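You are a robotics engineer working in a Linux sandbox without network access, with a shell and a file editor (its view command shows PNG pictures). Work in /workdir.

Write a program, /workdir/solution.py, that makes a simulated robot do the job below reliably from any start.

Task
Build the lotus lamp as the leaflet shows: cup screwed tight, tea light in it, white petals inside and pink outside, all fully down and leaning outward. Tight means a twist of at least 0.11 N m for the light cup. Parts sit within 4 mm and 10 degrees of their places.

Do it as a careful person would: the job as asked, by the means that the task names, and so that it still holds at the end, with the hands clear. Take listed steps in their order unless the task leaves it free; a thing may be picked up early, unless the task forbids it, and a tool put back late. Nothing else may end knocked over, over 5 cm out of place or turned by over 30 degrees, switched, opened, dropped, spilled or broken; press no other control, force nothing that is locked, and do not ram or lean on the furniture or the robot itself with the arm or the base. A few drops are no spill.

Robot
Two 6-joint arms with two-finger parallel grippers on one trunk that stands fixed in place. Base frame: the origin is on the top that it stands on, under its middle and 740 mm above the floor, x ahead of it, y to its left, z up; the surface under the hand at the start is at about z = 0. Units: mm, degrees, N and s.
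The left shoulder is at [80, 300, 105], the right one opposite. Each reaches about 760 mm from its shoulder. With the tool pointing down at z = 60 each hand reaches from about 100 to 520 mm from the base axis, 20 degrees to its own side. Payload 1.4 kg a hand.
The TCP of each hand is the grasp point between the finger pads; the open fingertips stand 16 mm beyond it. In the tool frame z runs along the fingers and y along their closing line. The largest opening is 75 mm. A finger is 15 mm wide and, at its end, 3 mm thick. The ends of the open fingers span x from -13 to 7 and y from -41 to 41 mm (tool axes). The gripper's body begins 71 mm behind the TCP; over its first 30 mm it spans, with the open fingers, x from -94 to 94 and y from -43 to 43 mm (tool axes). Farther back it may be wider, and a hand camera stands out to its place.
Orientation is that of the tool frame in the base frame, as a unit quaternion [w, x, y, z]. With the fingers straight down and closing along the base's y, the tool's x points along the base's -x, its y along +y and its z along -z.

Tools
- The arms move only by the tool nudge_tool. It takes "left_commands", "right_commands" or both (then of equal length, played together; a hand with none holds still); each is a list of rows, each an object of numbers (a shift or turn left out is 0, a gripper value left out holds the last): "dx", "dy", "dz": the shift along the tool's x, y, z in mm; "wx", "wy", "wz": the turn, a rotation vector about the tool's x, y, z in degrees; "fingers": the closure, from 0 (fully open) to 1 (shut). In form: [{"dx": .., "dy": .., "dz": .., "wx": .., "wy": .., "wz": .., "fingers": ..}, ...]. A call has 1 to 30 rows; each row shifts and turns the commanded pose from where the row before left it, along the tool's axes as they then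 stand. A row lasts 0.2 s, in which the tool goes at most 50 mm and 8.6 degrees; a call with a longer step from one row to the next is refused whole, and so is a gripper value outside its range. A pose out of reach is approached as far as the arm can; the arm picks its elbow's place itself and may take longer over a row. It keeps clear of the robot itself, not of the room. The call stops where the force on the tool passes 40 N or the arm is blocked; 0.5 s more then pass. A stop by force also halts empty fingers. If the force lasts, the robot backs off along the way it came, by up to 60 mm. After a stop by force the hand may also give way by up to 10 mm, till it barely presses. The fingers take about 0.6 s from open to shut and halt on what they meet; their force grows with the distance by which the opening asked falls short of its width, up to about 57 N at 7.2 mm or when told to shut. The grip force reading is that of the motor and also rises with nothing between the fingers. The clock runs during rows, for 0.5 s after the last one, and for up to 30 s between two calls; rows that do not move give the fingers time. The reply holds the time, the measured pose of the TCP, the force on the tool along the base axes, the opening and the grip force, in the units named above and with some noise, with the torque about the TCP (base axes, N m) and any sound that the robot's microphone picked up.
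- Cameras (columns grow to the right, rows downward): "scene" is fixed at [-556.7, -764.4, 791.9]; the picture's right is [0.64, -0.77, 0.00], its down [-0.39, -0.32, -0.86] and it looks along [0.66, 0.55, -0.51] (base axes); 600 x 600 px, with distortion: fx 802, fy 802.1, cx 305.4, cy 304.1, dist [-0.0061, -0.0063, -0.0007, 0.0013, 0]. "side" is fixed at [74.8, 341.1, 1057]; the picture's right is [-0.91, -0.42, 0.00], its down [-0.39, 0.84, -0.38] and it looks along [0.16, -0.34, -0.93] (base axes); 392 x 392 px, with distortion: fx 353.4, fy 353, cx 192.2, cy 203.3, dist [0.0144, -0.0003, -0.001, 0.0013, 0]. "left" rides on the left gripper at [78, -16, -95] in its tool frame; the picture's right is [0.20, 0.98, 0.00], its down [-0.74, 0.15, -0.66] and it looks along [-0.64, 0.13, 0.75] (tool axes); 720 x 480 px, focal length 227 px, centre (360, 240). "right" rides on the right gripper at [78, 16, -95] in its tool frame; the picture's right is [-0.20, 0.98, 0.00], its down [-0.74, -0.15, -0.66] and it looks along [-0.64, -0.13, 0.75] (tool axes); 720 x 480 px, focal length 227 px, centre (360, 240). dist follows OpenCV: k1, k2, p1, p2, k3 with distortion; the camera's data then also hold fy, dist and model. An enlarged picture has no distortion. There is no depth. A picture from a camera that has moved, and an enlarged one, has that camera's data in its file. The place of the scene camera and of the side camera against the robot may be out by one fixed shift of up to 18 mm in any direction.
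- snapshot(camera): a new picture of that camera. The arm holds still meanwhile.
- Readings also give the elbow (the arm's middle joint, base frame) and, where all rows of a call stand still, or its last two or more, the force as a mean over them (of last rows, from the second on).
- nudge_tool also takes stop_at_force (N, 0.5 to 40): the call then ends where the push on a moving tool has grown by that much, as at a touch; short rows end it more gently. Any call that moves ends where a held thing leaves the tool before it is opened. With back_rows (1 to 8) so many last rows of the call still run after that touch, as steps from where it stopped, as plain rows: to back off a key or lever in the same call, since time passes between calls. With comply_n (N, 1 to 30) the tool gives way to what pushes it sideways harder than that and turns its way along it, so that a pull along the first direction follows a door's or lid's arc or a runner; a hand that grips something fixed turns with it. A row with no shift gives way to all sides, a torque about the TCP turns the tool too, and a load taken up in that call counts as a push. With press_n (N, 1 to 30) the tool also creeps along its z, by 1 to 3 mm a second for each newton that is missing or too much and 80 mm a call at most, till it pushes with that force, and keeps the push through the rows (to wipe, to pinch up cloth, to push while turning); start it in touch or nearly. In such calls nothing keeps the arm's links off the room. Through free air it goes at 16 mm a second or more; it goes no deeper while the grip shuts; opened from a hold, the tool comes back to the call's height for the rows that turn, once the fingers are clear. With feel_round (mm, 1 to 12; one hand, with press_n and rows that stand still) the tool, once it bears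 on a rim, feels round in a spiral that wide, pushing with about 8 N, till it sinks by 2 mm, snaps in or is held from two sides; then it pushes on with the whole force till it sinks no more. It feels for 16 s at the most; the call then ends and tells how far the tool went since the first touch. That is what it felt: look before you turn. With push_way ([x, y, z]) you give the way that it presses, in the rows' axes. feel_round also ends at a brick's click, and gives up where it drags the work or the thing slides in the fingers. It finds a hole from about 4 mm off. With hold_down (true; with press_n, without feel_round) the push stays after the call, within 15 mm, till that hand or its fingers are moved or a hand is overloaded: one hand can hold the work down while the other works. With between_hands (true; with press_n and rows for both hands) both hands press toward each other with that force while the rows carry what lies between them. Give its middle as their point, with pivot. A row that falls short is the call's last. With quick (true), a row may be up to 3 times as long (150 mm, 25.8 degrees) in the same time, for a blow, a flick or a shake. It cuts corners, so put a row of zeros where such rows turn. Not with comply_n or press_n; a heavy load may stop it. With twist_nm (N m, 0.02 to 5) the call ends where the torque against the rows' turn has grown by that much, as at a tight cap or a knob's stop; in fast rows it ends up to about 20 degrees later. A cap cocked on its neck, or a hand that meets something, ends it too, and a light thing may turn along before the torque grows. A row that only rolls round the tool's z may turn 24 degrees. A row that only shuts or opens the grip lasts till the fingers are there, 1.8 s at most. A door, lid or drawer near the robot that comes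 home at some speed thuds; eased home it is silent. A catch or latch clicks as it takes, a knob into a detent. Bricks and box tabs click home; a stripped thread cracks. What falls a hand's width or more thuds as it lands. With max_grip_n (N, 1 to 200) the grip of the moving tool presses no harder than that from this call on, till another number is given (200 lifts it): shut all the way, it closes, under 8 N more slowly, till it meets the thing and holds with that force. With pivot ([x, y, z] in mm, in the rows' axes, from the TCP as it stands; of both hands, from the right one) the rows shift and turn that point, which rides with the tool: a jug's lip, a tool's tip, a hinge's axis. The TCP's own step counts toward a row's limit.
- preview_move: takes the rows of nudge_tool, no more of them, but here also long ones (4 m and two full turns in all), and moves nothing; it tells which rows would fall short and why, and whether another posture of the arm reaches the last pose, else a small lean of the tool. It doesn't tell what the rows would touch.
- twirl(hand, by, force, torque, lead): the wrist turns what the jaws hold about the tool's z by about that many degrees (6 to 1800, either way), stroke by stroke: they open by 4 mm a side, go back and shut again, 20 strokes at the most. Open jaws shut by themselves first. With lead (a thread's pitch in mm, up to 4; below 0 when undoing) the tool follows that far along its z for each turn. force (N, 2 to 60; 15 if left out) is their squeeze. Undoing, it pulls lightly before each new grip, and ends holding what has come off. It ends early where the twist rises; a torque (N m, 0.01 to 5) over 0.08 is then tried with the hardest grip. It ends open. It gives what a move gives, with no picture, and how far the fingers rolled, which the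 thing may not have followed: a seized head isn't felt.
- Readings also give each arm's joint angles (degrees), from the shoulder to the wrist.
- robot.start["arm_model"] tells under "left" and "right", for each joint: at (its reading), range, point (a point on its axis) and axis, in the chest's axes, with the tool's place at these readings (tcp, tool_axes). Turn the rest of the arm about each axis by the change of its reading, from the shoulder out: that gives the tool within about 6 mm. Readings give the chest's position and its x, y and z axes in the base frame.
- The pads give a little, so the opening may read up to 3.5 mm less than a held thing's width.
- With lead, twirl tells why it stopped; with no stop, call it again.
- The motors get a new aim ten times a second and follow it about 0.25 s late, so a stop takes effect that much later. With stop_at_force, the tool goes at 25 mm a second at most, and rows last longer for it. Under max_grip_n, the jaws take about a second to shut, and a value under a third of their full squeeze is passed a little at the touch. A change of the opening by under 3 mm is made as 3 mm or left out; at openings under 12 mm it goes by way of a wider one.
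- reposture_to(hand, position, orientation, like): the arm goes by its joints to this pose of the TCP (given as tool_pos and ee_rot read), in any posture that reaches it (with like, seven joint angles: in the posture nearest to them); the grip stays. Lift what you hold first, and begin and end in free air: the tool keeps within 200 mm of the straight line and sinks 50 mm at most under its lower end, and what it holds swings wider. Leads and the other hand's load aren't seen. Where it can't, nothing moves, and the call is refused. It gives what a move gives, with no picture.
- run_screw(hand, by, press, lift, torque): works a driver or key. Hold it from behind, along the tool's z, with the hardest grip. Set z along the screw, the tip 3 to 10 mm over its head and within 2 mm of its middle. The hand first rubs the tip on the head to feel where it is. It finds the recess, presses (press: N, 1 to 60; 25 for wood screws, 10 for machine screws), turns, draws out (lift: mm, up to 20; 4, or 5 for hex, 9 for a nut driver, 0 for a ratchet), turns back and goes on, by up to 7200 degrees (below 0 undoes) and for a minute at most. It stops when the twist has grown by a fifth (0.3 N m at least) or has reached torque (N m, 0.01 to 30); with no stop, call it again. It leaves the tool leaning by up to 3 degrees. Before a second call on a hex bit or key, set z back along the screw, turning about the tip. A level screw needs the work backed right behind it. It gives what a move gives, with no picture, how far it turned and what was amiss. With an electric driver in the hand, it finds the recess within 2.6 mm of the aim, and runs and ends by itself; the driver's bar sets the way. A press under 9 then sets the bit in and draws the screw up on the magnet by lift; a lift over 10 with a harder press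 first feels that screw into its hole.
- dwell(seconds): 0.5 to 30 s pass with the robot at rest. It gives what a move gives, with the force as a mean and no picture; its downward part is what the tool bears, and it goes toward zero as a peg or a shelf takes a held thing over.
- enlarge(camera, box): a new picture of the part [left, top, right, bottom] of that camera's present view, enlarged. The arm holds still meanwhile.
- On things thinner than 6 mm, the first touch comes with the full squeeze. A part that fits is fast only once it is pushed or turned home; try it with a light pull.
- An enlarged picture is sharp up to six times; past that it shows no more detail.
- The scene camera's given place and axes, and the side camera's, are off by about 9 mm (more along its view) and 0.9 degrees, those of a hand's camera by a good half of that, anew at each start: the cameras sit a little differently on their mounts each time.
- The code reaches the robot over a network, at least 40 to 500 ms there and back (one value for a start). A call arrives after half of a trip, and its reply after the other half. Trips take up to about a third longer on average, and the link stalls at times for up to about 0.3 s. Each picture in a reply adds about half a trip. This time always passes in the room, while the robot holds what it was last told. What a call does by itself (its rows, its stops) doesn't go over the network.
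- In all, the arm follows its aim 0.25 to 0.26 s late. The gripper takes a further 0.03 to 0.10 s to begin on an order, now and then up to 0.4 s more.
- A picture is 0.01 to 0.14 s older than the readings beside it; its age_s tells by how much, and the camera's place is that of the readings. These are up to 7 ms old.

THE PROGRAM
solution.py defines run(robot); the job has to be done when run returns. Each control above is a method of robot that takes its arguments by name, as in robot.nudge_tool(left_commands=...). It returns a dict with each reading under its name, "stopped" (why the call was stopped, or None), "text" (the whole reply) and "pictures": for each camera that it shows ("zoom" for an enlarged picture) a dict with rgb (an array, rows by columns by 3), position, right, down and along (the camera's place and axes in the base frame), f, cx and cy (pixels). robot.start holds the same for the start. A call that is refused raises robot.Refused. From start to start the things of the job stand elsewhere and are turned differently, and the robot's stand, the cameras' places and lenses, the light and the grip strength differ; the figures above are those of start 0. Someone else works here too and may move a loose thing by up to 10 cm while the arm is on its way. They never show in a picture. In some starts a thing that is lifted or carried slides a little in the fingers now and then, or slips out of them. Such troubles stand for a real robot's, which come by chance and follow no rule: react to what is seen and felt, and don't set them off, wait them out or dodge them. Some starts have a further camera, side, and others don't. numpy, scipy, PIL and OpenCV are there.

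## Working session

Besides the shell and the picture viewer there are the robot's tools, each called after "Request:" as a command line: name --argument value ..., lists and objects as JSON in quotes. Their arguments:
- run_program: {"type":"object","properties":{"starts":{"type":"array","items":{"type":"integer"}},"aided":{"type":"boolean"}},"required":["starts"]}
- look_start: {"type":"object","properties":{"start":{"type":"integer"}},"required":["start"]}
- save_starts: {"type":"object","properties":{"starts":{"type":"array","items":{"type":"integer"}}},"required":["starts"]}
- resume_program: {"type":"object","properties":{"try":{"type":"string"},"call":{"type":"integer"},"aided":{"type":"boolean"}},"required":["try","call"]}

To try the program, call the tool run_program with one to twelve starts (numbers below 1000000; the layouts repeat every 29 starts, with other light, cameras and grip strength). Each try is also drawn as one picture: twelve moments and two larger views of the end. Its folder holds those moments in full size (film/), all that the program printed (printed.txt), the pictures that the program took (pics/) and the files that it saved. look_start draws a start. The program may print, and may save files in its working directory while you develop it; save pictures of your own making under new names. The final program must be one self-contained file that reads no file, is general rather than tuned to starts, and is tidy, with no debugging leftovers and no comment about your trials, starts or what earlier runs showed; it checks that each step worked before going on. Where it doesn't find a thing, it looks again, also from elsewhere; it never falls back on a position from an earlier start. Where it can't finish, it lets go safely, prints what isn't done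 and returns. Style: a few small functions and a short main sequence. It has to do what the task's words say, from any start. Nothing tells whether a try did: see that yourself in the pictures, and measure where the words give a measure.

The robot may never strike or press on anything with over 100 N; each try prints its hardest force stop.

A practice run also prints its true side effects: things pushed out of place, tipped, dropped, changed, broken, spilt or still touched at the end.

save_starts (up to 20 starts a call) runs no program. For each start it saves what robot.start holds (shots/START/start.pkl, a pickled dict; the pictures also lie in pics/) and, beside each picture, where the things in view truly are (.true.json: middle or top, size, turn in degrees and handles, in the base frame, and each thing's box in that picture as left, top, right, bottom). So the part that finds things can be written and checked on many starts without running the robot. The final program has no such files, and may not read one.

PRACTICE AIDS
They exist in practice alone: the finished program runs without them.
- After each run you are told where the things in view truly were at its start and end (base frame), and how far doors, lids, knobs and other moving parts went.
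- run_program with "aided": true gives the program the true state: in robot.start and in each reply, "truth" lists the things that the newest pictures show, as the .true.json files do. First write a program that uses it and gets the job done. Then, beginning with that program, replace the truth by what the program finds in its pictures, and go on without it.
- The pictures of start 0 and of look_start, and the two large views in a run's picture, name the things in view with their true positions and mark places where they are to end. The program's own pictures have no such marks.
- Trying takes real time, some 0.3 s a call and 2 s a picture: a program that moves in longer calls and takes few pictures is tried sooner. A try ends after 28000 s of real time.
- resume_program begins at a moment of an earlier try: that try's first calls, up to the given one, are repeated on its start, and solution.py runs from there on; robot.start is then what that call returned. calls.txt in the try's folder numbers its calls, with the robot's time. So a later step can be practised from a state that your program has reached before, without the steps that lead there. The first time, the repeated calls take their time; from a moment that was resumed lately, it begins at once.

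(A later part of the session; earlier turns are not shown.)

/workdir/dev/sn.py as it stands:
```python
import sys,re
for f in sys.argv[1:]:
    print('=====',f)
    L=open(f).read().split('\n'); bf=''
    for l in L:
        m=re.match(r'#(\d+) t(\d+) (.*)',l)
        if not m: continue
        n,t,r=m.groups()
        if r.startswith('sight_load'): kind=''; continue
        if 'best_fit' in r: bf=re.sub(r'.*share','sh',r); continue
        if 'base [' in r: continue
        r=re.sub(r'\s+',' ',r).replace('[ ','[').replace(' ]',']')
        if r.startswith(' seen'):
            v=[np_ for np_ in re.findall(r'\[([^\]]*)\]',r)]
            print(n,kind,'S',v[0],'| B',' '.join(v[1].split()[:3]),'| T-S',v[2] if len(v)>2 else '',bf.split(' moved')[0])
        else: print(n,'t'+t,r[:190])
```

Request:
run_program --starts '[112,113,114,115,116,117,118,119,120,121,122,123]' --aided true

```text
start 112: the program ran to its end; ended at 1513 s after 755 calls; force stops 0; side effects: lo inner2 is still touched; picture: runs/045_start112/film.png
truly, at the start (base frame, mm): lotus base middle [380.0, 107.0, 32.0], turned -98.0 degrees; lotus petal middle [527.0, 372.0, 4.0], turned -74.0 degrees; lotus petal middle [206.0, 139.0, 4.0], turned -95.0 degrees; lotus petal middle [308.0, 249.0, 48.0], turned -90.0 degrees; lotus petal middle [197.0, 418.0, 4.0], turned -99.0 degrees; lotus petal middle [473.0, 491.0, 4.0], turned -13.0 degrees; lotus petal middle [487.0, -178.0, 4.0], turned -8.0 degrees; lotus petal middle [107.0, -40.0, 11.0], turned 139.0 degrees; lotus petal middle [392.0, -251.0, 11.0], turned 71.0 degrees; lotus petal middle [139.0, -174.0, 11.0], turned -140.0 degrees; lotus petal middle [220.0, -174.0, 11.0], turned 37.0 degrees; battery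 tea light middle [500.0, -72.0, 23.0], turned 139.0 degrees; light cup middle [148.0, 225.0, 14.0], turned -80.0 degrees; petal rack middle [347.0, 325.0, 14.0], turned -90.0 degrees; tail feather middle [407.0, -357.0, 10.0], turned -2.0 degrees; tail feather middle [335.0, -357.0, 10.0], turned 1.0 degrees
truly, at the end (base frame, mm): lotus base middle [380.0, 102.0, 32.0], turned -95.0 degrees; lotus petal middle [527.0, 372.0, 4.0], turned -74.0 degrees; lotus petal middle [206.0, 139.0, 4.0], turned -95.0 degrees; lotus petal middle [308.0, 249.0, 48.0], turned -90.0 degrees; lotus petal middle [197.0, 418.0, 4.0], turned -99.0 degrees; lotus petal middle [473.0, 491.0, 4.0], turned -13.0 degrees; lotus petal middle [369.0, 149.0, 79.0], turned 13.0 degrees; lotus petal middle [422.0, 127.0, 79.0], turned -59.0 degrees; lotus petal middle [291.0, -43.0, 205.0], turned -31.0 degrees; lotus petal middle [360.0, 57.0, 79.0], turned 157.0 degrees; lotus petal middle [331.0, 106.0, 79.0], turned 85.0 degrees; battery tea light middle [379.0, 101.0, 92.0], turned 171.0 degrees; light cup middle [380.0, 102.0, 67.0], turned -3.0 degrees; petal rack middle [347.0, -121.0, 14.0], turned -90.0 degrees; leaflet middle [641.0, 89.0, 133.0], turned -90.0 degrees; tail feather middle [262.0, -358.0, 10.0], turned 0.0 degrees
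Trouble: a move was refused: row 1 steps farther than a row can; nothing moved
Trouble: the fingers missed the white petal
Trouble: a move was refused: row 1 steps farther than a row can; nothing moved

start 113: the program ran to its end; ended at 1505 s after 852 calls; force stops 0; side effects: lo inner2 is still touched; picture: runs/045_start113/film.png
truly, at the start (base frame, mm): lotus base middle [404.0, -82.0, 32.0], turned -87.0 degrees; lotus petal middle [285.0, 291.0, 4.0], turned 84.0 degrees; lotus petal middle [124.0, 181.0, 4.0], turned 91.0 degrees; lotus petal middle [149.0, -135.0, 4.0], turned -9.0 degrees; lotus petal middle [483.0, 220.0, 4.0], turned 128.0 degrees; lotus petal middle [487.0, 55.0, 4.0], turned -104.0 degrees; lotus petal middle [254.0, -190.0, 11.0], turned 152.0 degrees; lotus petal middle [189.0, -308.0, 11.0], turned 85.0 degrees; lotus petal middle [364.0, -468.0, 11.0], turned -97.0 degrees; lotus petal middle [513.0, -291.0, 11.0], turned 20.0 degrees; lotus petal middle [250.0, -470.0, 11.0], turned 152.0 degrees; battery tea light middle [269.0, -92.0, 23.0], turned 16.0 degrees; light cup middle [170.0, 78.0, 14.0], turned -105.0 degrees; petal rack middle [347.0, -325.0, 14.0], turned -90.0 degrees; petal rack middle [347.0, 125.0, 14.0], turned -90.0 degrees; tail feather middle [407.0, -557.0, 10.0], turned -2.0 degrees
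truly, at the end (base frame, mm): lotus base middle [404.0, -81.0, 32.0], turned -93.0 degrees; lotus petal middle [285.0, 291.0, 4.0], turned 84.0 degrees; lotus petal middle [124.0, 181.0, 4.0], turned 91.0 degrees; lotus petal middle [149.0, -135.0, 4.0], turned -9.0 degrees; lotus petal middle [483.0, 220.0, 4.0], turned 128.0 degrees; lotus petal middle [487.0, 55.0, 4.0], turned -104.0 degrees; lotus petal middle [254.0, -190.0, 11.0], turned 152.0 degrees; lotus petal middle [189.0, -308.0, 11.0], turned 85.0 degrees; lotus petal middle [401.0, -20.0, 285.0], turned -162.0 degrees; lotus petal middle [442.0, -112.0, 79.0], turned -129.0 degrees; lotus petal middle [356.0, -79.0, 79.0], turned 87.0 degrees; battery tea light middle [404.0, -80.0, 92.0], turned -158.0 degrees; light cup middle [404.0, -81.0, 67.0], turned 36.0 degrees; petal rack middle [347.0, 125.0, 14.0], turned -90.0 degrees; leaflet middle [639.0, -10.0, 133.0], turned -88.0 degrees; petal rack middle [347.0, -325.0, 14.0], turned -90.0 degrees
Trouble: a move was refused: row 1 steps farther than a row can; nothing moved
Trouble: the white petal slipped out of the fingers

start 114: the program ran to its end; ended at 1505 s after 708 calls; force stops 0; side effects: lo outer4 is still touched; picture: runs/045_start114/film.png
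truly, at the start (base frame, mm): lotus base middle [392.0, 0.0, 32.0], turned -90.0 degrees; lotus petal middle [198.0, 2.0, 4.0], turned 110.0 degrees; lotus petal middle [231.0, 149.0, 19.0], turned -94.0 degrees; lotus petal middle [132.0, 195.0, 4.0], turned -4.0 degrees; lotus petal middle [482.0, 177.0, 4.0], turned 49.0 degrees; lotus petal middle [277.0, 341.0, 20.0], turned 150.0 degrees; lotus petal middle [125.0, 98.0, 11.0], turned 86.0 degrees; lotus petal middle [183.0, -361.0, 11.0], turned 95.0 degrees; lotus petal middle [214.0, -238.0, 11.0], turned 7.0 degrees; lotus petal middle [512.0, -173.0, 11.0], turned 176.0 degrees; lotus petal middle [502.0, -320.0, 11.0], turned -7.0 degrees; battery tea light middle [164.0, -205.0, 23.0], turned -100.0 degrees; light cup middle [212.0, -84.0, 14.0], turned 82.0 degrees; petal rack middle [347.0, -225.0, 14.0], turned -90.0 degrees; petal rack middle [347.0, 225.0, 14.0], turned -90.0 degrees; tail feather middle [407.0, -457.0, 10.0], turned -2.0 degrees
truly, at the end (base frame, mm): lotus base middle [392.0, -1.0, 32.0], turned -91.0 degrees; lotus petal middle [198.0, 2.0, 4.0], turned 110.0 degrees; lotus petal middle [231.0, 149.0, 19.0], turned -94.0 degrees; lotus petal middle [132.0, 195.0, 4.0], turned -4.0 degrees; lotus petal middle [482.0, 177.0, 4.0], turned 49.0 degrees; lotus petal middle [365.0, 96.0, 320.0], turned -70.0 degrees; lotus petal middle [377.0, -47.0, 79.0], turned 161.0 degrees; lotus petal middle [432.0, -30.0, 79.0], turned -127.0 degrees; lotus petal middle [432.0, 27.0, 79.0], turned -55.0 degrees; lotus petal middle [343.0, -1.0, 79.0], turned 89.0 degrees; lotus petal middle [377.0, 46.0, 79.0], turned 17.0 degrees; battery tea light middle [392.0, 0.0, 92.0], turned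 87.0 degrees; light cup middle [392.0, -1.0, 67.0], turned 45.0 degrees; petal rack middle [347.0, 225.0, 14.0], turned -90.0 degrees; leaflet middle [650.0, -8.0, 133.0], turned -90.0 degrees
Trouble: a move was refused: row 1 steps farther than a row can; nothing moved

start 115: the program ran to its end; ended at 1501 s after 824 calls; force stops 0; side effects: lo outer2 is still touched; picture: runs/045_start115/film.png
truly, at the start (base frame, mm): lotus base middle [391.0, 19.0, 32.0], turned 1.0 degrees; lotus petal middle [412.0, 451.0, 4.0], turned -44.0 degrees; lotus petal middle [261.0, 253.0, 24.0], turned -60.0 degrees; lotus petal middle [176.0, 115.0, 4.0], turned -84.0 degrees; lotus petal middle [486.0, 159.0, 4.0], turned 90.0 degrees; lotus petal middle [529.0, 272.0, 4.0], turned -71.0 degrees; lotus petal middle [501.0, -136.0, 11.0], turned 112.0 degrees; lotus petal middle [216.0, -244.0, 4.0], turned 138.0 degrees; lotus petal middle [236.0, -345.0, 11.0], turned -121.0 degrees; lotus petal middle [226.0, -124.0, 11.0], turned -174.0 degrees; lotus petal middle [499.0, -209.0, 11.0], turned 176.0 degrees; battery tea light middle [225.0, 24.0, 23.0], turned -14.0 degrees; light cup middle [144.0, -184.0, 14.0], turned -57.0 degrees; petal rack middle [347.0, -225.0, 14.0], turned -90.0 degrees; petal rack middle [340.0, 231.0, 14.0], turned -90.0 degrees; tail feather middle [407.0, -457.0, 10.0], turned -2.0 degrees
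truly, at the end (base frame, mm): lotus base middle [392.0, 20.0, 32.0], turned 0.0 degrees; lotus petal middle [412.0, 451.0, 4.0], turned -44.0 degrees; lotus petal middle [341.0, -49.0, 62.0], turned 144.0 degrees; lotus petal middle [313.0, -77.0, 290.0], turned -64.0 degrees; lotus petal middle [486.0, 159.0, 4.0], turned 90.0 degrees; lotus petal middle [529.0, 272.0, 4.0], turned -71.0 degrees; lotus petal middle [346.0, 4.0, 79.0], turned 108.0 degrees; lotus petal middle [419.0, 59.0, 80.0], turned -34.0 degrees; lotus petal middle [363.0, 60.0, 79.0], turned 36.0 degrees; lotus petal middle [439.0, 6.0, 79.0], turned -108.0 degrees; lotus petal middle [392.0, -29.0, 79.0], turned -180.0 degrees; battery tea light middle [391.0, 20.0, 92.0], turned 11.0 degrees; light cup middle [392.0, 20.0, 67.0], turned 105.0 degrees; petal rack middle [347.0, -225.0, 14.0], turned -90.0 degrees; leaflet middle [646.0, 0.0, 133.0], turned -90.0 degrees; petal rack middle [340.0, 231.0, 14.0], turned -90.0 degrees
Trouble: a move was refused: row 1 steps farther than a row can; nothing moved

start 116: the program ran to its end; ended at 1509 s after 832 calls; force stops 0; side effects: none; picture: runs/045_start116/film.png
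truly, at the start (base frame, mm): lotus base middle [387.0, 7.0, 32.0], turned 94.0 degrees; lotus petal middle [273.0, 288.0, 24.0], turned -112.0 degrees; lotus petal middle [301.0, 412.0, 4.0], turned 36.0 degrees; lotus petal middle [165.0, -50.0, 4.0], turned -142.0 degrees; lotus petal middle [499.0, 151.0, 4.0], turned 177.0 degrees; lotus petal middle [349.0, 134.0, 23.0], turned -2.0 degrees; lotus petal middle [531.0, -272.0, 4.0], turned -66.0 degrees; lotus petal middle [104.0, -152.0, 11.0], turned 57.0 degrees; lotus petal middle [401.0, -358.0, 11.0], turned -80.0 degrees; lotus petal middle [206.0, -285.0, 4.0], turned 92.0 degrees; lotus petal middle [206.0, -148.0, 11.0], turned -162.0 degrees; battery tea light middle [248.0, 9.0, 23.0], turned -107.0 degrees; light cup middle [195.0, 187.0, 14.0], turned -120.0 degrees; petal rack middle [347.0, -225.0, 14.0], turned -90.0 degrees; petal rack middle [347.0, 225.0, 14.0], turned -90.0 degrees; tail feather middle [407.0, -457.0, 10.0], turned -2.0 degrees
truly, at the end (base frame, mm): lotus base middle [387.0, 6.0, 32.0], turned 93.0 degrees; lotus petal middle [356.0, 87.0, 62.0], turned 21.0 degrees; lotus petal middle [301.0, 2.0, 62.0], turned 93.0 degrees; lotus petal middle [365.0, -77.0, 62.0], turned 165.0 degrees; lotus petal middle [459.0, -41.0, 62.0], turned -123.0 degrees; lotus petal middle [453.0, 60.0, 62.0], turned -51.0 degrees; lotus petal middle [399.0, 53.0, 79.0], turned -15.0 degrees; lotus petal middle [405.0, -39.0, 79.0], turned -159.0 degrees; lotus petal middle [436.0, 8.0, 79.0], turned -87.0 degrees; lotus petal middle [348.0, -24.0, 79.0], turned 129.0 degrees; lotus petal middle [345.0, 32.0, 79.0], turned 57.0 degrees; battery tea light middle [386.0, 6.0, 92.0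], turned 30.0 degrees; light cup middle [387.0, 6.0, 67.0], turned -117.0 degrees; leaflet middle [646.0, 0.0, 133.0], turned -90.0 degrees; petal rack middle [347.0, 225.0, 14.0], turned -90.0 degrees; petal rack middle [347.0, -225.0, 14.0], turned -90.0 degrees

start 117: the program ran to its end; ended at 1513 s after 701 calls; force stops 0; side effects: none; picture: runs/045_start117/film.png
truly, at the start (base frame, mm): lotus base middle [408.0, 181.0, 32.0], turned -87.0 degrees; lotus petal middle [149.0, 207.0, 4.0], turned 42.0 degrees; lotus petal middle [332.0, 644.0, 4.0], turned -17.0 degrees; lotus petal middle [139.0, 443.0, 4.0], turned 124.0 degrees; lotus petal middle [502.0, 342.0, 4.0], turned -128.0 degrees; lotus petal middle [164.0, 323.0, 4.0], turned -31.0 degrees; lotus petal middle [485.0, -154.0, 4.0], turned 169.0 degrees; lotus petal middle [150.0, 37.0, 11.0], turned 71.0 degrees; lotus petal middle [195.0, -51.0, 11.0], turned -92.0 degrees; lotus petal middle [497.0, -25.0, 11.0], turned 157.0 degrees; lotus petal middle [156.0, -134.0, 11.0], turned -94.0 degrees; battery tea light middle [249.0, 147.0, 23.0], turned -146.0 degrees; light cup middle [252.0, 250.0, 14.0], turned -90.0 degrees; tail feather middle [407.0, -257.0, 10.0], turned -2.0 degrees; tail feather middle [335.0, -257.0, 10.0], turned 1.0 degrees; tail feather middle [482.0, -257.0, 10.0], turned 2.0 degrees
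truly, at the end (base frame, mm): lotus base middle [406.0, 184.0, 32.0], turned -94.0 degrees; lotus petal middle [149.0, 207.0, 4.0], turned 42.0 degrees; lotus petal middle [332.0, 644.0, 4.0], turned -17.0 degrees; lotus petal middle [139.0, 443.0, 4.0], turned 124.0 degrees; lotus petal middle [502.0, 342.0, 4.0], turned -128.0 degrees; lotus petal middle [164.0, 323.0, 4.0], turned -31.0 degrees; lotus petal middle [388.0, 138.0, 79.0], turned 158.0 degrees; lotus petal middle [150.0, 37.0, 11.0], turned 71.0 degrees; lotus petal middle [195.0, -51.0, 11.0], turned -92.0 degrees; lotus petal middle [497.0, -25.0, 11.0], turned 157.0 degrees; lotus petal middle [447.0, 210.0, 79.0], turned -58.0 degrees; battery tea light middle [407.0, 183.0, 92.0], turned -141.0 degrees; light cup middle [406.0, 184.0, 67.0], turned 5.0 degrees; petal rack middle [347.0, -25.0, 14.0], turned -90.0 degrees; petal rack middle [366.0, 401.0, 14.0], turned -87.0 degrees; tail feather middle [262.0, -258.0, 10.0], turned 0.0 degrees
Trouble: the cup is not where it was
Trouble: the tea light cannot be seated as it is held
Trouble: a move was refused: row 1 steps farther than a row can; nothing moved

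start 118: the program ran to its end; ended at 1510 s after 877 calls; force stops 0; side effects: lo outer3 is still touched; picture: runs/045_start118/film.png
truly, at the start (base frame, mm): lotus base middle [429.0, 104.0, 32.0], turned -88.0 degrees; lotus petal middle [303.0, 463.0, 17.0], turned -170.0 degrees; lotus petal middle [161.0, 311.0, 4.0], turned 38.0 degrees; lotus petal middle [441.0, 268.0, 22.0], turned 108.0 degrees; lotus petal middle [561.0, 413.0, 4.0], turned -175.0 degrees; lotus petal middle [164.0, 179.0, 4.0], turned 128.0 degrees; lotus petal middle [183.0, 92.0, 11.0], turned -84.0 degrees; lotus petal middle [495.0, -92.0, 4.0], turned -90.0 degrees; lotus petal middle [229.0, -107.0, 20.0], turned -93.0 degrees; lotus petal middle [223.0, -213.0, 11.0], turned 31.0 degrees; lotus petal middle [181.0, -52.0, 11.0], turned 24.0 degrees; battery tea light middle [276.0, 52.0, 23.0], turned -148.0 degrees; light cup middle [280.0, 183.0, 14.0], turned -96.0 degrees; petal rack middle [347.0, 325.0, 14.0], turned -90.0 degrees; tail feather middle [407.0, -357.0, 10.0], turned -2.0 degrees; tail feather middle [335.0, -357.0, 10.0], turned 1.0 degrees
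truly, at the end (base frame, mm): lotus base middle [429.0, 104.0, 32.0], turned -88.0 degrees; lotus petal middle [515.0, 107.0, 62.0], turned -88.0 degrees; lotus petal middle [360.0, 52.0, 62.0], turned 128.0 degrees; lotus petal middle [358.0, 153.0, 62.0], turned 56.0 degrees; lotus petal middle [271.0, -32.0, 147.0], turned 8.0 degrees; lotus petal middle [458.0, 23.0, 62.0], turned -160.0 degrees; lotus petal middle [469.0, 76.0, 79.0], turned -124.0 degrees; lotus petal middle [380.0, 103.0, 79.0], turned 92.0 degrees; lotus petal middle [467.0, 134.0, 79.0], turned -52.0 degrees; lotus petal middle [413.0, 150.0, 79.0], turned 20.0 degrees; lotus petal middle [415.0, 57.0, 79.0], turned 164.0 degrees; battery tea light middle [429.0, 104.0, 92.0], turned -137.0 degrees; light cup middle [429.0, 104.0, 67.0], turned 95.0 degrees; petal rack middle [347.0, -125.0, 14.0], turned -90.0 degrees; petal rack middle [347.0, 325.0, 14.0], turned -90.0 degrees; tail feather middle [262.0, -358.0, 10.0], turned 0.0 degrees
Trouble: the pink petal cannot be seated as it is held

start 119: the program ran to its end; ended at 1501 s after 859 calls; force stops 0; side effects: lo outer0 is still touched; picture: runs/045_start119/film.png
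truly, at the start (base frame, mm): lotus base middle [394.0, -111.0, 32.0], turned -86.0 degrees; lotus petal middle [559.0, 189.0, 4.0], turned -11.0 degrees; lotus petal middle [397.0, 286.0, 4.0], turned -70.0 degrees; lotus petal middle [135.0, 116.0, 4.0], turned -163.0 degrees; lotus petal middle [428.0, 167.0, 48.0], turned -90.0 degrees; lotus petal middle [497.0, 61.0, 4.0], turned -158.0 degrees; lotus petal middle [155.0, -426.0, 11.0], turned -2.0 degrees; lotus petal middle [157.0, -199.0, 11.0], turned -97.0 degrees; lotus petal middle [370.0, -448.0, 18.0], turned -51.0 degrees; lotus petal middle [212.0, -344.0, 4.0], turned 154.0 degrees; lotus petal middle [520.0, -409.0, 11.0], turned 86.0 degrees; battery tea light middle [243.0, -35.0, 23.0], turned 162.0 degrees; light cup middle [185.0, 49.0, 14.0], turned -24.0 degrees; petal rack middle [347.0, -325.0, 14.0], turned -90.0 degrees; petal rack middle [347.0, 125.0, 14.0], turned -90.0 degrees; tail feather middle [407.0, -557.0, 10.0], turned -2.0 degrees
truly, at the end (base frame, mm): lotus base middle [394.0, -110.0, 32.0], turned -87.0 degrees; lotus petal middle [329.0, -163.0, 94.0], turned 129.0 degrees; lotus petal middle [480.0, -105.0, 62.0], turned -87.0 degrees; lotus petal middle [416.0, -27.0, 62.0], turned -15.0 degrees; lotus petal middle [428.0, 167.0, 48.0], turned -90.0 degrees; lotus petal middle [424.0, -191.0, 62.0], turned -159.0 degrees; lotus petal middle [382.0, -158.0, 79.0], turned 165.0 degrees; lotus petal middle [376.0, -65.0, 79.0], turned 21.0 degrees; lotus petal middle [435.0, -136.0, 79.0], turned -123.0 degrees; lotus petal middle [432.0, -79.0, 79.0], turned -51.0 degrees; lotus petal middle [345.0, -113.0, 79.0], turned 93.0 degrees; battery tea light middle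 [393.0, -111.0, 92.0], turned -5.0 degrees; light cup middle [394.0, -110.0, 67.0], turned -117.0 degrees; petal rack middle [347.0, -325.0, 14.0], turned -90.0 degrees; long minute hand middle [179.0, 588.0, 5.0], turned -84.0 degrees; numbered petal ring middle [347.0, 650.0, 6.0], turned -100.0 degrees
Trouble: the white petal has been moved
Trouble: the fingers missed the pink petal

start 120: the program ran to its end; ended at 1529 s after 788 calls; force stops 0; side effects: none; picture: runs/045_start120/film.png
truly, at the start (base frame, mm): lotus base middle [424.0, -90.0, 32.0], turned -86.0 degrees; lotus petal middle [140.0, 20.0, 4.0], turned -14.0 degrees; lotus petal middle [97.0, -109.0, 4.0], turned 95.0 degrees; lotus petal middle [329.0, 283.0, 4.0], turned -155.0 degrees; lotus petal middle [528.0, 225.0, 4.0], turned -95.0 degrees; lotus petal middle [428.0, 83.0, 48.0], turned -90.0 degrees; lotus petal middle [188.0, -379.0, 11.0], turned 165.0 degrees; lotus petal middle [494.0, -278.0, 11.0], turned -43.0 degrees; lotus petal middle [305.0, -469.0, 11.0], turned 159.0 degrees; lotus petal middle [268.0, -172.0, 11.0], turned -46.0 degrees; lotus petal middle [430.0, -274.0, 27.0], turned 95.0 degrees; battery tea light middle [271.0, -78.0, 23.0], turned 26.0 degrees; light cup middle [137.0, -244.0, 14.0], turned -86.0 degrees; petal rack middle [347.0, -325.0, 14.0], turned -90.0 degrees; petal rack middle [347.0, 125.0, 14.0], turned -90.0 degrees; tail feather middle [407.0, -557.0, 10.0], turned -2.0 degrees
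truly, at the end (base frame, mm): lotus base middle [423.0, -89.0, 32.0], turned -88.0 degrees; lotus petal middle [447.0, -7.0, 62.0], turned -16.0 degrees; lotus petal middle [97.0, -109.0, 4.0], turned 95.0 degrees; lotus petal middle [509.0, -85.0, 62.0], turned -88.0 degrees; lotus petal middle [562.0, 221.0, 4.0], turned -96.0 degrees; lotus petal middle [428.0, 83.0, 48.0], turned -90.0 degrees; lotus petal middle [406.0, -43.0, 79.0], turned 20.0 degrees; lotus petal middle [410.0, -136.0, 79.0], turned 164.0 degrees; lotus petal middle [375.0, -92.0, 79.0], turned 92.0 degrees; lotus petal middle [462.0, -59.0, 79.0], turned -52.0 degrees; lotus petal middle [464.0, -116.0, 79.0], turned -124.0 degrees; battery tea light middle [423.0, -89.0, 92.0], turned -6.0 degrees; light cup middle [423.0, -89.0, 67.0], turned 61.0 degrees; long minute hand middle [179.0, 588.0, 5.0], turned -84.0 degrees; numbered petal ring middle [347.0, 650.0, 6.0], turned -100.0 degrees; petal rack middle [347.0, -325.0, 14.0], turned -90.0 degrees
Trouble: the white petal is not where it was
Trouble: a move was refused: row 1 steps farther than a row can; nothing moved
Trouble: the pink petal slipped out of the fingers
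Trouble: the fingers missed the pink petal

start 121: the program ran to its end; ended at 1512 s after 698 calls; force stops 0; side effects: lo inner1 is still touched; picture: runs/045_start121/film.png
truly, at the start (base frame, mm): lotus base middle [438.0, 223.0, 32.0], turned -180.0 degrees; lotus petal middle [120.0, 504.0, 4.0], turned -12.0 degrees; lotus petal middle [353.0, 622.0, 4.0], turned 48.0 degrees; lotus petal middle [260.0, 247.0, 4.0], turned -70.0 degrees; lotus petal middle [173.0, 365.0, 4.0], turned -42.0 degrees; lotus petal middle [500.0, 344.0, 4.0], turned -159.0 degrees; lotus petal middle [188.0, 73.0, 11.0], turned 37.0 degrees; lotus petal middle [509.0, -81.0, 11.0], turned 32.0 degrees; lotus petal middle [500.0, 69.0, 11.0], turned 45.0 degrees; lotus petal middle [367.0, 100.0, 11.0], turned 108.0 degrees; lotus petal middle [371.0, -209.0, 4.0], turned 180.0 degrees; battery tea light middle [194.0, -69.0, 23.0], turned -118.0 degrees; light cup middle [164.0, 197.0, 14.0], turned 24.0 degrees; tail feather middle [408.0, -258.0, 10.0], turned -4.0 degrees; tail feather middle [334.0, -258.0, 10.0], turned 2.0 degrees; tail feather middle [482.0, -257.0, 10.0], turned 2.0 degrees
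truly, at the end (base frame, mm): lotus base middle [443.0, 222.0, 32.0], turned 171.0 degrees; lotus petal middle [120.0, 504.0, 4.0], turned -12.0 degrees; lotus petal middle [353.0, 622.0, 4.0], turned 48.0 degrees; lotus petal middle [260.0, 247.0, 4.0], turned -70.0 degrees; lotus petal middle [173.0, 365.0, 4.0], turned -42.0 degrees; lotus petal middle [500.0, 344.0, 4.0], turned -159.0 degrees; lotus petal middle [491.0, 229.0, 79.0], turned -81.0 degrees; lotus petal middle [509.0, -81.0, 42.0], turned 33.0 degrees; lotus petal middle [408.0, 187.0, 79.0], turned 135.0 degrees; lotus petal middle [367.0, 100.0, 11.0], turned 108.0 degrees; lotus petal middle [399.0, 243.0, 79.0], turned 63.0 degrees; battery tea light middle [443.0, 222.0, 92.0], turned -83.0 degrees; light cup middle [443.0, 222.0, 67.0], turned 123.0 degrees; petal rack middle [347.0, -25.0, 14.0], turned -90.0 degrees; tail feather middle [482.0, -257.0, 10.0], turned 2.0 degrees; tail feather middle [411.0, -259.0, 10.0], turned -7.0 degrees
Trouble: a move was refused: row 1 steps farther than a row can; nothing moved
Trouble: a move was refused: row 1 steps farther than a row can; nothing moved
Trouble: the fingers missed the white petal

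start 122: the program ran to its end; ended at 1223 s after 699 calls; force stops 0; side effects: none; picture: runs/045_start122/film.png
truly, at the start (base frame, mm): lotus base middle [377.0, -5.0, 32.0], turned -2.0 degrees; lotus petal middle [308.0, 301.0, 48.0], turned -90.0 degrees; lotus petal middle [176.0, 261.0, 4.0], turned 147.0 degrees; lotus petal middle [308.0, 149.0, 48.0], turned -90.0 degrees; lotus petal middle [498.0, 168.0, 4.0], turned -59.0 degrees; lotus petal middle [436.0, 439.0, 4.0], turned 12.0 degrees; lotus petal middle [102.0, -153.0, 11.0], turned -177.0 degrees; lotus petal middle [109.0, -39.0, 11.0], turned -93.0 degrees; lotus petal middle [480.0, -163.0, 11.0], turned 163.0 degrees; lotus petal middle [503.0, -250.0, 11.0], turned -155.0 degrees; lotus petal middle [476.0, -342.0, 11.0], turned -154.0 degrees; battery tea light middle [193.0, -138.0, 23.0], turned 28.0 degrees; light cup middle [200.0, 42.0, 14.0], turned 81.0 degrees; petal rack middle [347.0, 225.0, 14.0], turned -90.0 degrees; petal rack middle [347.0, -225.0, 14.0], turned -90.0 degrees; tail feather middle [407.0, -457.0, 10.0], turned -2.0 degrees
truly, at the end (base frame, mm): lotus base middle [377.0, -4.0, 32.0], turned -3.0 degrees; lotus petal middle [460.0, 18.0, 62.0], turned -75.0 degrees; lotus petal middle [323.0, -71.0, 62.0], turned 141.0 degrees; lotus petal middle [381.0, 82.0, 62.0], turned -3.0 degrees; lotus petal middle [296.0, 27.0, 62.0], turned 69.0 degrees; lotus petal middle [424.0, -76.0, 62.0], turned -147.0 degrees; lotus petal middle [330.0, -17.0, 79.0], turned 105.0 degrees; lotus petal middle [407.0, 34.0, 79.0], turned -39.0 degrees; lotus petal middle [350.0, 37.0, 79.0], turned 33.0 degrees; lotus petal middle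 [422.0, -22.0, 79.0], turned -111.0 degrees; lotus petal middle [375.0, -53.0, 79.0], turned 177.0 degrees; battery tea light middle [377.0, -4.0, 92.0], turned 9.0 degrees; light cup middle [377.0, -4.0, 67.0], turned -76.0 degrees; tail feather middle [262.0, -458.0, 10.0], turned 0.0 degrees; tail feather middle [335.0, -457.0, 10.0], turned 1.0 degrees; tail feather middle [407.0, -457.0, 10.0], turned -2.0 degrees
Trouble: the fingers missed the white petal
The lamp is built.

start 123: the program ran to its end; ended at 1506 s after 860 calls; force stops 0; side effects: lo outer0 is still touched; picture: runs/045_start123/film.png
truly, at the start (base frame, mm): lotus base middle [410.0, 35.0, 32.0], turned 85.0 degrees; lotus petal middle [380.0, 466.0, 4.0], turned 103.0 degrees; lotus petal middle [184.0, 304.0, 4.0], turned -131.0 degrees; lotus petal middle [247.0, 182.0, 22.0], turned -91.0 degrees; lotus petal middle [402.0, 374.0, 24.0], turned 173.0 degrees; lotus petal middle [490.0, 181.0, 4.0], turned -103.0 degrees; lotus petal middle [297.0, -327.0, 11.0], turned 165.0 degrees; lotus petal middle [162.0, -204.0, 11.0], turned -62.0 degrees; lotus petal middle [188.0, -261.0, 11.0], turned -149.0 degrees; lotus petal middle [234.0, 92.0, 11.0], turned 37.0 degrees; lotus petal middle [479.0, -135.0, 11.0], turned -163.0 degrees; battery tea light middle [146.0, 33.0, 23.0], turned -90.0 degrees; light cup middle [233.0, -11.0, 14.0], turned 6.0 degrees; petal rack middle [347.0, 275.0, 14.0], turned -90.0 degrees; tail feather middle [407.0, -407.0, 10.0], turned -2.0 degrees; tail feather middle [335.0, -407.0, 10.0], turned 1.0 degrees
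truly, at the end (base frame, mm): lotus base middle [410.0, 40.0, 32.0], turned 80.0 degrees; lotus petal middle [277.0, -30.0, 243.0], turned 127.0 degrees; lotus petal middle [184.0, 304.0, 4.0], turned -131.0 degrees; lotus petal middle [247.0, 182.0, 22.0], turned -91.0 degrees; lotus petal middle [402.0, 374.0, 24.0], turned 173.0 degrees; lotus petal middle [490.0, 181.0, 4.0], turned -103.0 degrees; lotus petal middle [458.0, 31.0, 79.0], turned -100.0 degrees; lotus petal middle [366.0, 19.0, 79.0], turned 116.0 degrees; lotus petal middle [417.0, -8.0, 79.0], turned -172.0 degrees; lotus petal middle [434.0, 83.0, 79.0], turned -28.0 degrees; lotus petal middle [376.0, 75.0, 79.0], turned 44.0 degrees; battery tea light middle [411.0, 40.0, 92.0], turned 79.0 degrees; light cup middle [410.0, 40.0, 67.0], turned -5.0 degrees; petal rack middle [347.0, -175.0, 14.0], turned -90.0 degrees; petal rack middle [347.0, 275.0, 14.0], turned -90.0 degrees; leaflet middle [637.0, 23.0, 133.0], turned -93.0 degrees
Trouble: the white petal cannot be seated as it is held
Trouble: the white petal slipped out of the fingers
```

```bash
cd /workdir; grep '!!!!' runs/045*/notes.txt | sed 's/runs.045_start//; s/.notes.txt//' | cut -c1-230; grep -h 'sink ' runs/045*/notes.txt | awk '{print $4}' | sort | uniq -c
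```

```text
112:#350 t720 !!!! seat a move was refused: row 1 steps farther than a row can; nothing moved ['seat:189', 'sink:66', 'sink:168', 'come_down:151', 'fo:72', 'follow:29', 'follow:107', 'rows:113', 'command:89']
112:#489 t992 !!!! seize the fingers missed the white petal ['seize:85']
112:#586 t1178 !!!! seat a move was refused: row 1 steps farther than a row can; nothing moved ['seat:189', 'sink:66', 'sink:168', 'come_down:151', 'fo:72', 'follow:29', 'follow:107', 'rows:113', 'command:89']
113:#415 t775 !!!! seat a move was refused: row 1 steps farther than a row can; nothing moved ['seat:189', 'sink:66', 'sink:168', 'come_down:151', 'fo:72', 'follow:29', 'follow:107', 'rows:113', 'command:89']
113:#662 t1191 !!!! hand_over the white petal slipped out of the fingers ['hand_over:100', 'travel:200', 'fo:72', 'follow:29', 'follow:107', 'rows:113', 'command:99']
114:#490 t1044 !!!! seat a move was refused: row 1 steps farther than a row can; nothing moved ['seat:189', 'sink:66', 'sink:168', 'come_down:151', 'fo:72', 'follow:29', 'follow:107', 'rows:113', 'command:89']
115:#437 t827 !!!! seat a move was refused: row 1 steps farther than a row can; nothing moved ['seat:189', 'sink:66', 'sink:168', 'come_down:151', 'fo:72', 'follow:29', 'follow:107', 'rows:113', 'command:89']
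117:#81 t186 !!!! remeasure the cup is not where it was ['remeasure:80', 'measure:55']
117:#249 t589 !!!! fit_part the tea light cannot be seated as it is held ['fit_part:216']
117:#616 t1321 !!!! seat a move was refused: row 1 steps farther than a row can; nothing moved ['seat:189', 'sink:66', 'sink:168', 'come_down:151', 'fo:72', 'follow:29', 'follow:107', 'rows:113', 'command:89']
118:#588 t1015 !!!! fit_part the pink petal cannot be seated as it is held ['fit_part:216']
119:#385 t694 !!!! seize the white petal has been moved ['seize:73']
119:#686 t1198 !!!! seize the fingers missed the pink petal ['seize:85']
120:#194 t424 !!!! remeasure the white petal is not where it was ['remeasure:80', 'measure:55']
120:#389 t780 !!!! seat a move was refused: row 1 steps farther than a row can; nothing moved ['seat:189', 'sink:66', 'sink:168', 'come_down:151', 'fo:72', 'follow:29', 'follow:107', 'rows:113', 'command:89']
120:#685 t1350 !!!! hand_over the pink petal slipped out of the fingers ['hand_over:100', 'travel:200', 'fo:72', 'follow:29', 'follow:107', 'rows:113', 'command:99']
120:#742 t1456 !!!! seize the fingers missed the pink petal ['seize:85']
121:#181 t449 !!!! seat a move was refused: row 1 steps farther than a row can; nothing moved ['seat:189', 'sink:66', 'sink:168', 'come_down:151', 'fo:72', 'follow:29', 'follow:107', 'rows:113', 'command:89']
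121:#326 t756 !!!! seat a move was refused: row 1 steps farther than a row can; nothing moved ['seat:189', 'sink:66', 'sink:168', 'come_down:151', 'fo:72', 'follow:29', 'follow:107', 'rows:113', 'command:89']
121:#532 t1167 !!!! seize the fingers missed the white petal ['seize:85']
122:#389 t700 !!!! seize the fingers missed the white petal ['seize:85']
123:#547 t980 !!!! fit_part the white petal cannot be seated as it is held ['fit_part:216']
123:#706 t1236 !!!! hand_over the white petal slipped out of the fingers ['hand_over:106', 'let_go:93', 'withdraw:135', 'fo:72', 'follow:29', 'follow:107', 'rows:113', 'command:99']
    134 False
     95 True
```

View /workdir/runs/045_start122/film.png

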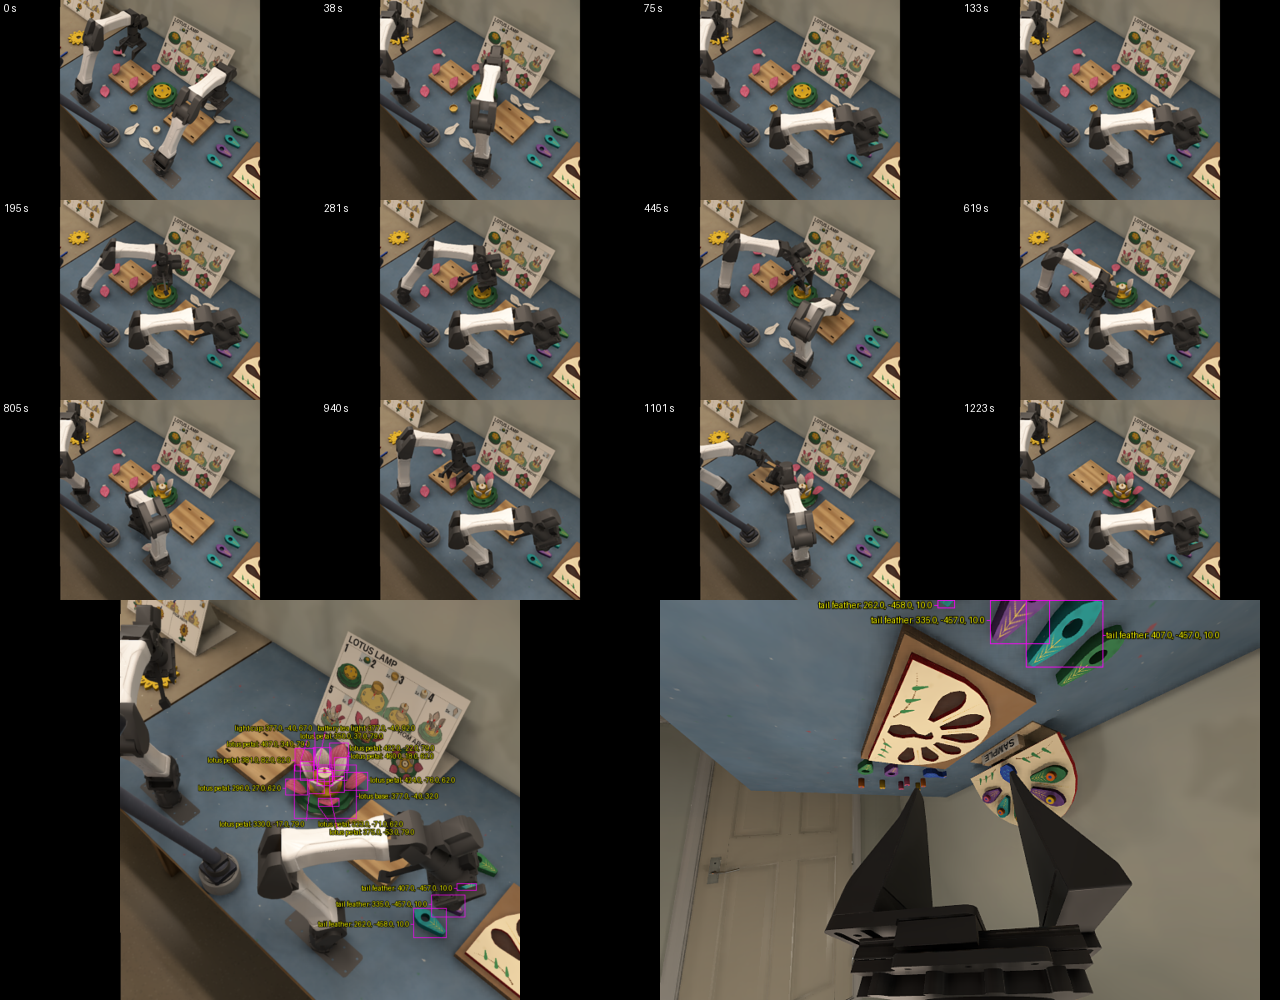

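```bash
cd /workdir; python3 dev/sn.py runs/045_start122/notes.txt | cut -c1-200
```

```text
===== runs/045_start122/notes.txt
0 t0 build
0 t0 calibrate
40 t72 survey
74 t114 fit_part cup
74 t114 remeasure left cup@[187, 42, 18]
79 t142 seize left cup wall
86 t150  width 44.6 of 45.6 slid [-0. -0. 0.3 -0. 0.3 -0.]
87 t151 seat left 0
95  S -1. 4.8 17.4 1. -0.2 -134.9 | B -2.1 3.4 18.2 | T-S -1.4 -0.4 0.6 sh 0.55 n 117
98 t178  sink True (-1.0 -2.1 7.9) (-0.4 0.2 10.4) |(-0.8 -0.3 -0.5)F4
102 t180  shown cup 0.98 [0.97, 0.97]
102 t180 tighten
163 t330  turned 1083
163 t330 fit_part tea light
163 t330 remeasure right tea light@[180, -137, 29]
168 t346 seize right tea light wall
175 t356  width 36.7 of 38.0 slid [0.2 0. 0.8 0. -0. 0.]
176 t357 seat right 0
184  S 1.1 -1.5 19.7 0.6 -1.3 1.2 | B -0. -1.3 19.8 | T-S 0.2 -0.1 -1.7 sh 0.87 n 122
189 t377  sink True (0.6 0.2 11.9) (-0.3 -0.6 11.2) (0.3 0.2 10.9) |(0.3 0.0 3.1)F1 |(0.3 -0.1 -1.5)F4
193 t379  shown tea light 0.72 [0.66, 0.77]
193 t379 fit_part white petal
193 t379 remeasure right white petal@[459, -337, 10]
198 t395 seize right white petal tab
206 t406  width 17.3 of 18.0 slid [-0.8 0. -0.7 -0. -0.3 -0.]
207 t407 hand_over right blade
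212 t415 seize left white petal blade
214 t422  shown white petal 0.67 [0.67]
218 t427  width 43.2 of 46.5 slid [-0. 0. 0.6 0. 0.2 -0.]
220 t430 seat left 4
229  S 1.4 -0.3 29.4 0.4 -0.7 1.3 | B 1. 0. 29.4 | T-S 1. -0.4 -1.2 sh 0.81 n 100
234 t451  sink True (0.7 -1.0 23.6) (-0.1 0.3 22.7) |(0.0 0.6 13.1)F1 |(0.3 -0.2 8.1)F1 |(0.2 2.6 -0.1)F5
238 t453  shown white petal 0.87 [0.77, 0.91]
238 t453 fit_part white petal
238 t453 remeasure right white petal@[486, -244, 14]
243 t472 seize right white petal tab
250 t481  width 17.3 of 18.0 slid [-1.5 0. 0.1 0. -0. 0.]
251 t482 hand_over right blade
256 t490 seize left white petal blade
259 t497  shown white petal 0.67 [0.67]
264 t503  width 45.4 of 47.5 slid [0.1 0. 0.1 -0. 0.2 -0.]
266 t506 seat left 0
275  S 2.8 -0.3 27.6 1.3 -3.2 -1.6 | B -0.1 -2.8 28. | T-S 0.4 -0.5 -0.5 sh 0.67 n 98
280 t530  sink True (-0.5 -2.9 22.5) (0.3 -0.3 22.2) |(-0.1 0.2 14.5)F2 |(0.5 0.1 8.7)F0 |(0.9 2.3 -0.7)F2
284 t533  shown white petal 0.94 [0.88, 0.97]
284 t533 fit_part white petal
284 t533 remeasure right white petal@[467, -161, 10]
289 t547 seize right white petal tab
295 t554  width 17.3 of 18.0 slid [-0.6 0. 0.9 -0. 0. -0.]
296 t555 hand_over right blade
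301 t563 seize left white petal blade
309 t575  width 42.8 of 46.5 slid [-0. 0. 1.4 -0. -0.2 -0.]
311 t577 seat left 2
320  S -1.5 3.3 29.6 1.7 0.4 2.1 | B -1.5 2.3 27.7 | T-S -0.5 1.2 -1.6 sh 0.51 n 110
326 t606  sink True (-2.1 1.5 22.5) (-0.5 0.1 21.3) (-0.4 0.1 21.6) |(-0.3 0.6 16.2)F2 |(-0.3 0.5 10.4)F1 |(-0.5 0.3 0.2)F3
330 t608  shown white petal 0.96 [0.94, 0.94]
330 t608 fit_part white petal
330 t608 remeasure left white petal@[93, -38, 11]
335 t620 seize left white petal tab
342 t630  width 17.3 of 18.0 slid [1.2 0. 1.4 -0. -0.3 0.]
343 t631 hand_over left blade
348 t638 seize right white petal blade
351 t644  shown white petal 0.67 [0.67]
356 t651  width 43.2 of 46.5 slid [-0.6 0. 0.5 -0. 0. 0.]
358 t653 seat right 1
367  S -1.7 -1.8 27.8 -2.2 1.4 -1.8 | B -0.7 -1.9 27.5 | T-S -0.5 -0.1 -0.1 sh 0.73 n 115
372 t676  sink True (0.2 -0.7 22.1) (-0.2 0.2 19.7) |(-0.5 -0.7 14.6)F1 |(-0.6 -0.4 9.0)F3 |(-0.6 -0.3 0.1)F5
376 t678  shown white petal 0.91 [0.91, 0.89]
376 t678 fit_part white petal
376 t678 remeasure right white petal@[90, -148, 11]
381 t689 seize right white petal blade
389 t700 !!!! seize the fingers missed the white petal ['seize:85']
389 t700 clear_hands
392 t707 build
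392 t707 inspect
400 t716  shown tea light 0.74 [0.74, 0.74, 0.71]
400 t716  shown white petal 0.94 [0.97, 0.91, 0.89]
400 t716  shown white petal 0.98 [0.94, 0.97, 0.97]
400 t716  shown white petal 0.98 [0.94, 0.97, 0.97]
400 t716  shown white petal 0.02 [0.06, 0.06, 0.06]
400 t716  shown white petal 0.97 [0.97, 0.97, 0.91]
400 t716  shown pink petal 0.03 [0.09, 0.06, 0.11]
400 t716  shown pink petal 0.03 [0.07, 0.08, 0.09]
400 t716  shown pink petal 0.02 [0.06, 0.06, 0.07]
400 t716  shown pink petal 0.02 [0.06, 0.07, 0.06]
400 t716  shown pink petal 0.03 [0.08, 0.08, 0.07]
400 t716  filled [('c', 0), ('t', 0), ('w', 0), ('w', 1), ('w', 2), ('w', 4)]
400 t716 survey
434 t767 fit_part white petal
434 t767 remeasure left white petal@[91, -183, 11]
439 t791 remeasure right white petal@[89, -183, 8]
444 t804 seize right white petal tab
450 t816  width 17.3 of 18.0 slid [0.1 -0. 0.1 -0. -0.1 -0.]
451 t817 hand_over right blade
456 t824 seize left white petal blade
464 t835  width 43.2 of 46.5 slid [-0.3 0. 0. -0. 0.4 0.]
466 t838 seat left 3
475  S -0.3 -1.9 28.4 1.7 1.6 -3.4 | B 0.1 0.1 25.8 | T-S -0.8 1.5 -0.4 sh 0.91 n 107
481 t862  sink True (1.5 2.2 21.0) (-1.1 -0.5 22.4) (0.2 -0.1 22.1) |(0.3 -0.3 15.0)F2 |(-0.1 -0.2 9.0)F2 |(-0.1 -0.5 -0.6)F3
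485 t864  shown white petal 0.98 [0.97, 0.96]
485 t864 fit_part pink petal
485 t864 remeasure left pink petal@[290, 302, 54]
490 t881 seize left pink petal blade
498 t894  width 53.3 of 55.5 slid [-0.5 0. 0.4 0. -0.3 -0.]
499 t895 seat left 0
507  S -2. -2.1 24.3 -0.3 -1. -0.4 | B -2.1 -3. 25.6 | T-S -0.4 -0.9 -0.1 sh 0.77 n 166
514 t918  sink True (-1.9 -2.4 21.3) (0.4 -0.3 21.2) (-0.2 0.6 20.9) (0.1 -0.1 23.5) |(0.5 0.2 13.8)F1 |(-0.0 0.2 7.5)F1 |(0.1 0.9 -0.9)F4
518 t920  shown pink petal 0.98 [0.97, 0.96]
518 t920 fit_part pink petal
518 t920 remeasure left pink petal@[290, 149, 55]
523 t935 seize left pink petal blade
530 t944  width 53.3 of 55.3 slid [-0.7 0. 0.5 -0. -0.2 -0.]
531 t945 seat left 1
539  S -2.4 3.2 24.6 0.9 -0. 0.8 | B -3.3 1.3 26. | T-S 0.2 0.1 0. sh 0.92 n 184
546 t968  sink True (-2.6 2.0 19.5) (0.7 -0.4 22.1) (-1.1 0.0 21.0) (0.4 -0.2 22.9) |(0.7 -0.4 14.6)F1 |(0.4 -0.3 9.6)F0 |(0.8 -0.1 0.1)F1
550 t970  shown pink petal 0.98 [0.97, 0.95]
550 t970 fit_part pink petal
550 t970 remeasure left pink petal@[422, 439, 14]
555 t987 seize left pink petal tab
562 t1002  width 16.9 of 18.0 slid [0.6 0. 0.9 -0. -0.1 0.]
563 t1003 hand_over left blade
568 t1015 seize right pink petal blade
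576 t1028  width 52.9 of 55.2 slid [0.2 0. -0. 0. -0. 0.]
578 t1031 seat right 4
587  S -0.8 2.2 27.8 -1.1 -0.3 -1. | B -0.7 0.6 28.8 | T-S 0.1 -0. 0.7 sh 0.85 n 192
594 t1058  sink True (-0.9 -0.2 21.7) (0.9 -0.5 22.6) (-1.0 0.9 22.8) (0.4 -0.4 20.8) |(-0.1 0.3 15.1)F0 |(0.6 0.3 9.9)F1 |(0.5 0.0 -0.5)F4
598 t1060  shown pink petal 0.98 [0.96, 0.97]
598 t1060 fit_part pink petal
598 t1060 remeasure left pink petal@[163, 260, 15]
603 t1074 seize left pink petal tab
610 t1086  width 16.9 of 18.0 slid [0.2 0. 0.1 0. -0.2 -0.]
611 t1088 hand_over left blade
616 t1095 seize right pink petal blade
624 t1108  width 52.6 of 55.3 slid [1.1 0. 0.5 0. 0.1 0.]
626 t1111 seat right 3
635  S -1.6 -1.3 28.7 -0.6 -1.2 -1.3 | B -2. -0.6 26.3 | T-S -0. -0.1 -0.4 sh 0.65 n 146
641 t1138  sink True (-1.8 -0.5 20.4) (0.1 0.9 21.7) (0.0 0.1 21.1) |(-0.2 -0.2 15.9)F2 |(-0.3 -0.2 10.1)F2 |(-0.0 -0.3 0.1)F8
645 t1140  shown pink petal 0.95 [0.93, 0.94]
645 t1140 fit_part pink petal
645 t1140 remeasure left pink petal@[484, 167, 16]
650 t1151 seize left pink petal tab
656 t1160  width 17.3 of 18.0 slid [-0.5 -0. 0.7 0. -0.2 0.]
657 t1161 hand_over left blade
662 t1170 seize right pink petal blade
669 t1179  width 52.6 of 55.3 slid [0.3 0. 0.7 0. 0.1 -0.]
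671 t1182 seat right 2
680  S 0.1 -5.6 28.4 0.6 -0.6 0.6 | B -1.3 -3.4 26.8 | T-S -0.7 0.3 0.4 sh 0.93 n 121
685 t1207  sink True (0.9 -3.9 23.0) (-0.2 -0.3 21.6) |(-0.1 -0.1 15.1)F1 |(-0.0 -0.8 8.8)F2 |(0.6 -0.7 -0.7)F3
689 t1210  shown pink petal 0.93 [0.7, 0.97]
689 t1210 inspect
698 t1219  shown tea light 0.7 [0.71, 0.71, 0.68]
698 t1219  shown white petal 0.9 [0.89, 0.89, 0.89]
698 t1219  shown white petal 0.94 [0.91, 0.94, 0.91]
698 t1219  shown white petal 0.87 [0.89, 0.79, 0.89]
698 t1219  shown white petal 0.99 [0.97, 0.97, 0.97]
698 t1219  shown white petal 0.92 [0.86, 0.89, 0.97]
698 t1219  shown pink petal 0.99 [0.96, 0.96, 0.96]
698 t1219  shown pink petal 0.86 [0.96, 0.89, 0.67]
698 t1219  shown pink petal 0.99 [0.92, 0.97, 0.96]
698 t1219  shown pink petal 0.99 [0.97, 0.97, 0.96]
698 t1219  shown pink petal 0.89 [0.9, 0.9, 0.81]
698 t1219  filled [('c', 0), ('p', 0), ('p', 1), ('p', 2), ('p', 3), ('p', 4), ('t', 0), ('w', 0), ('w', 1), ('w', 2), ('w', 3), ('w', 4)]
698 t1219 clear_hands
```

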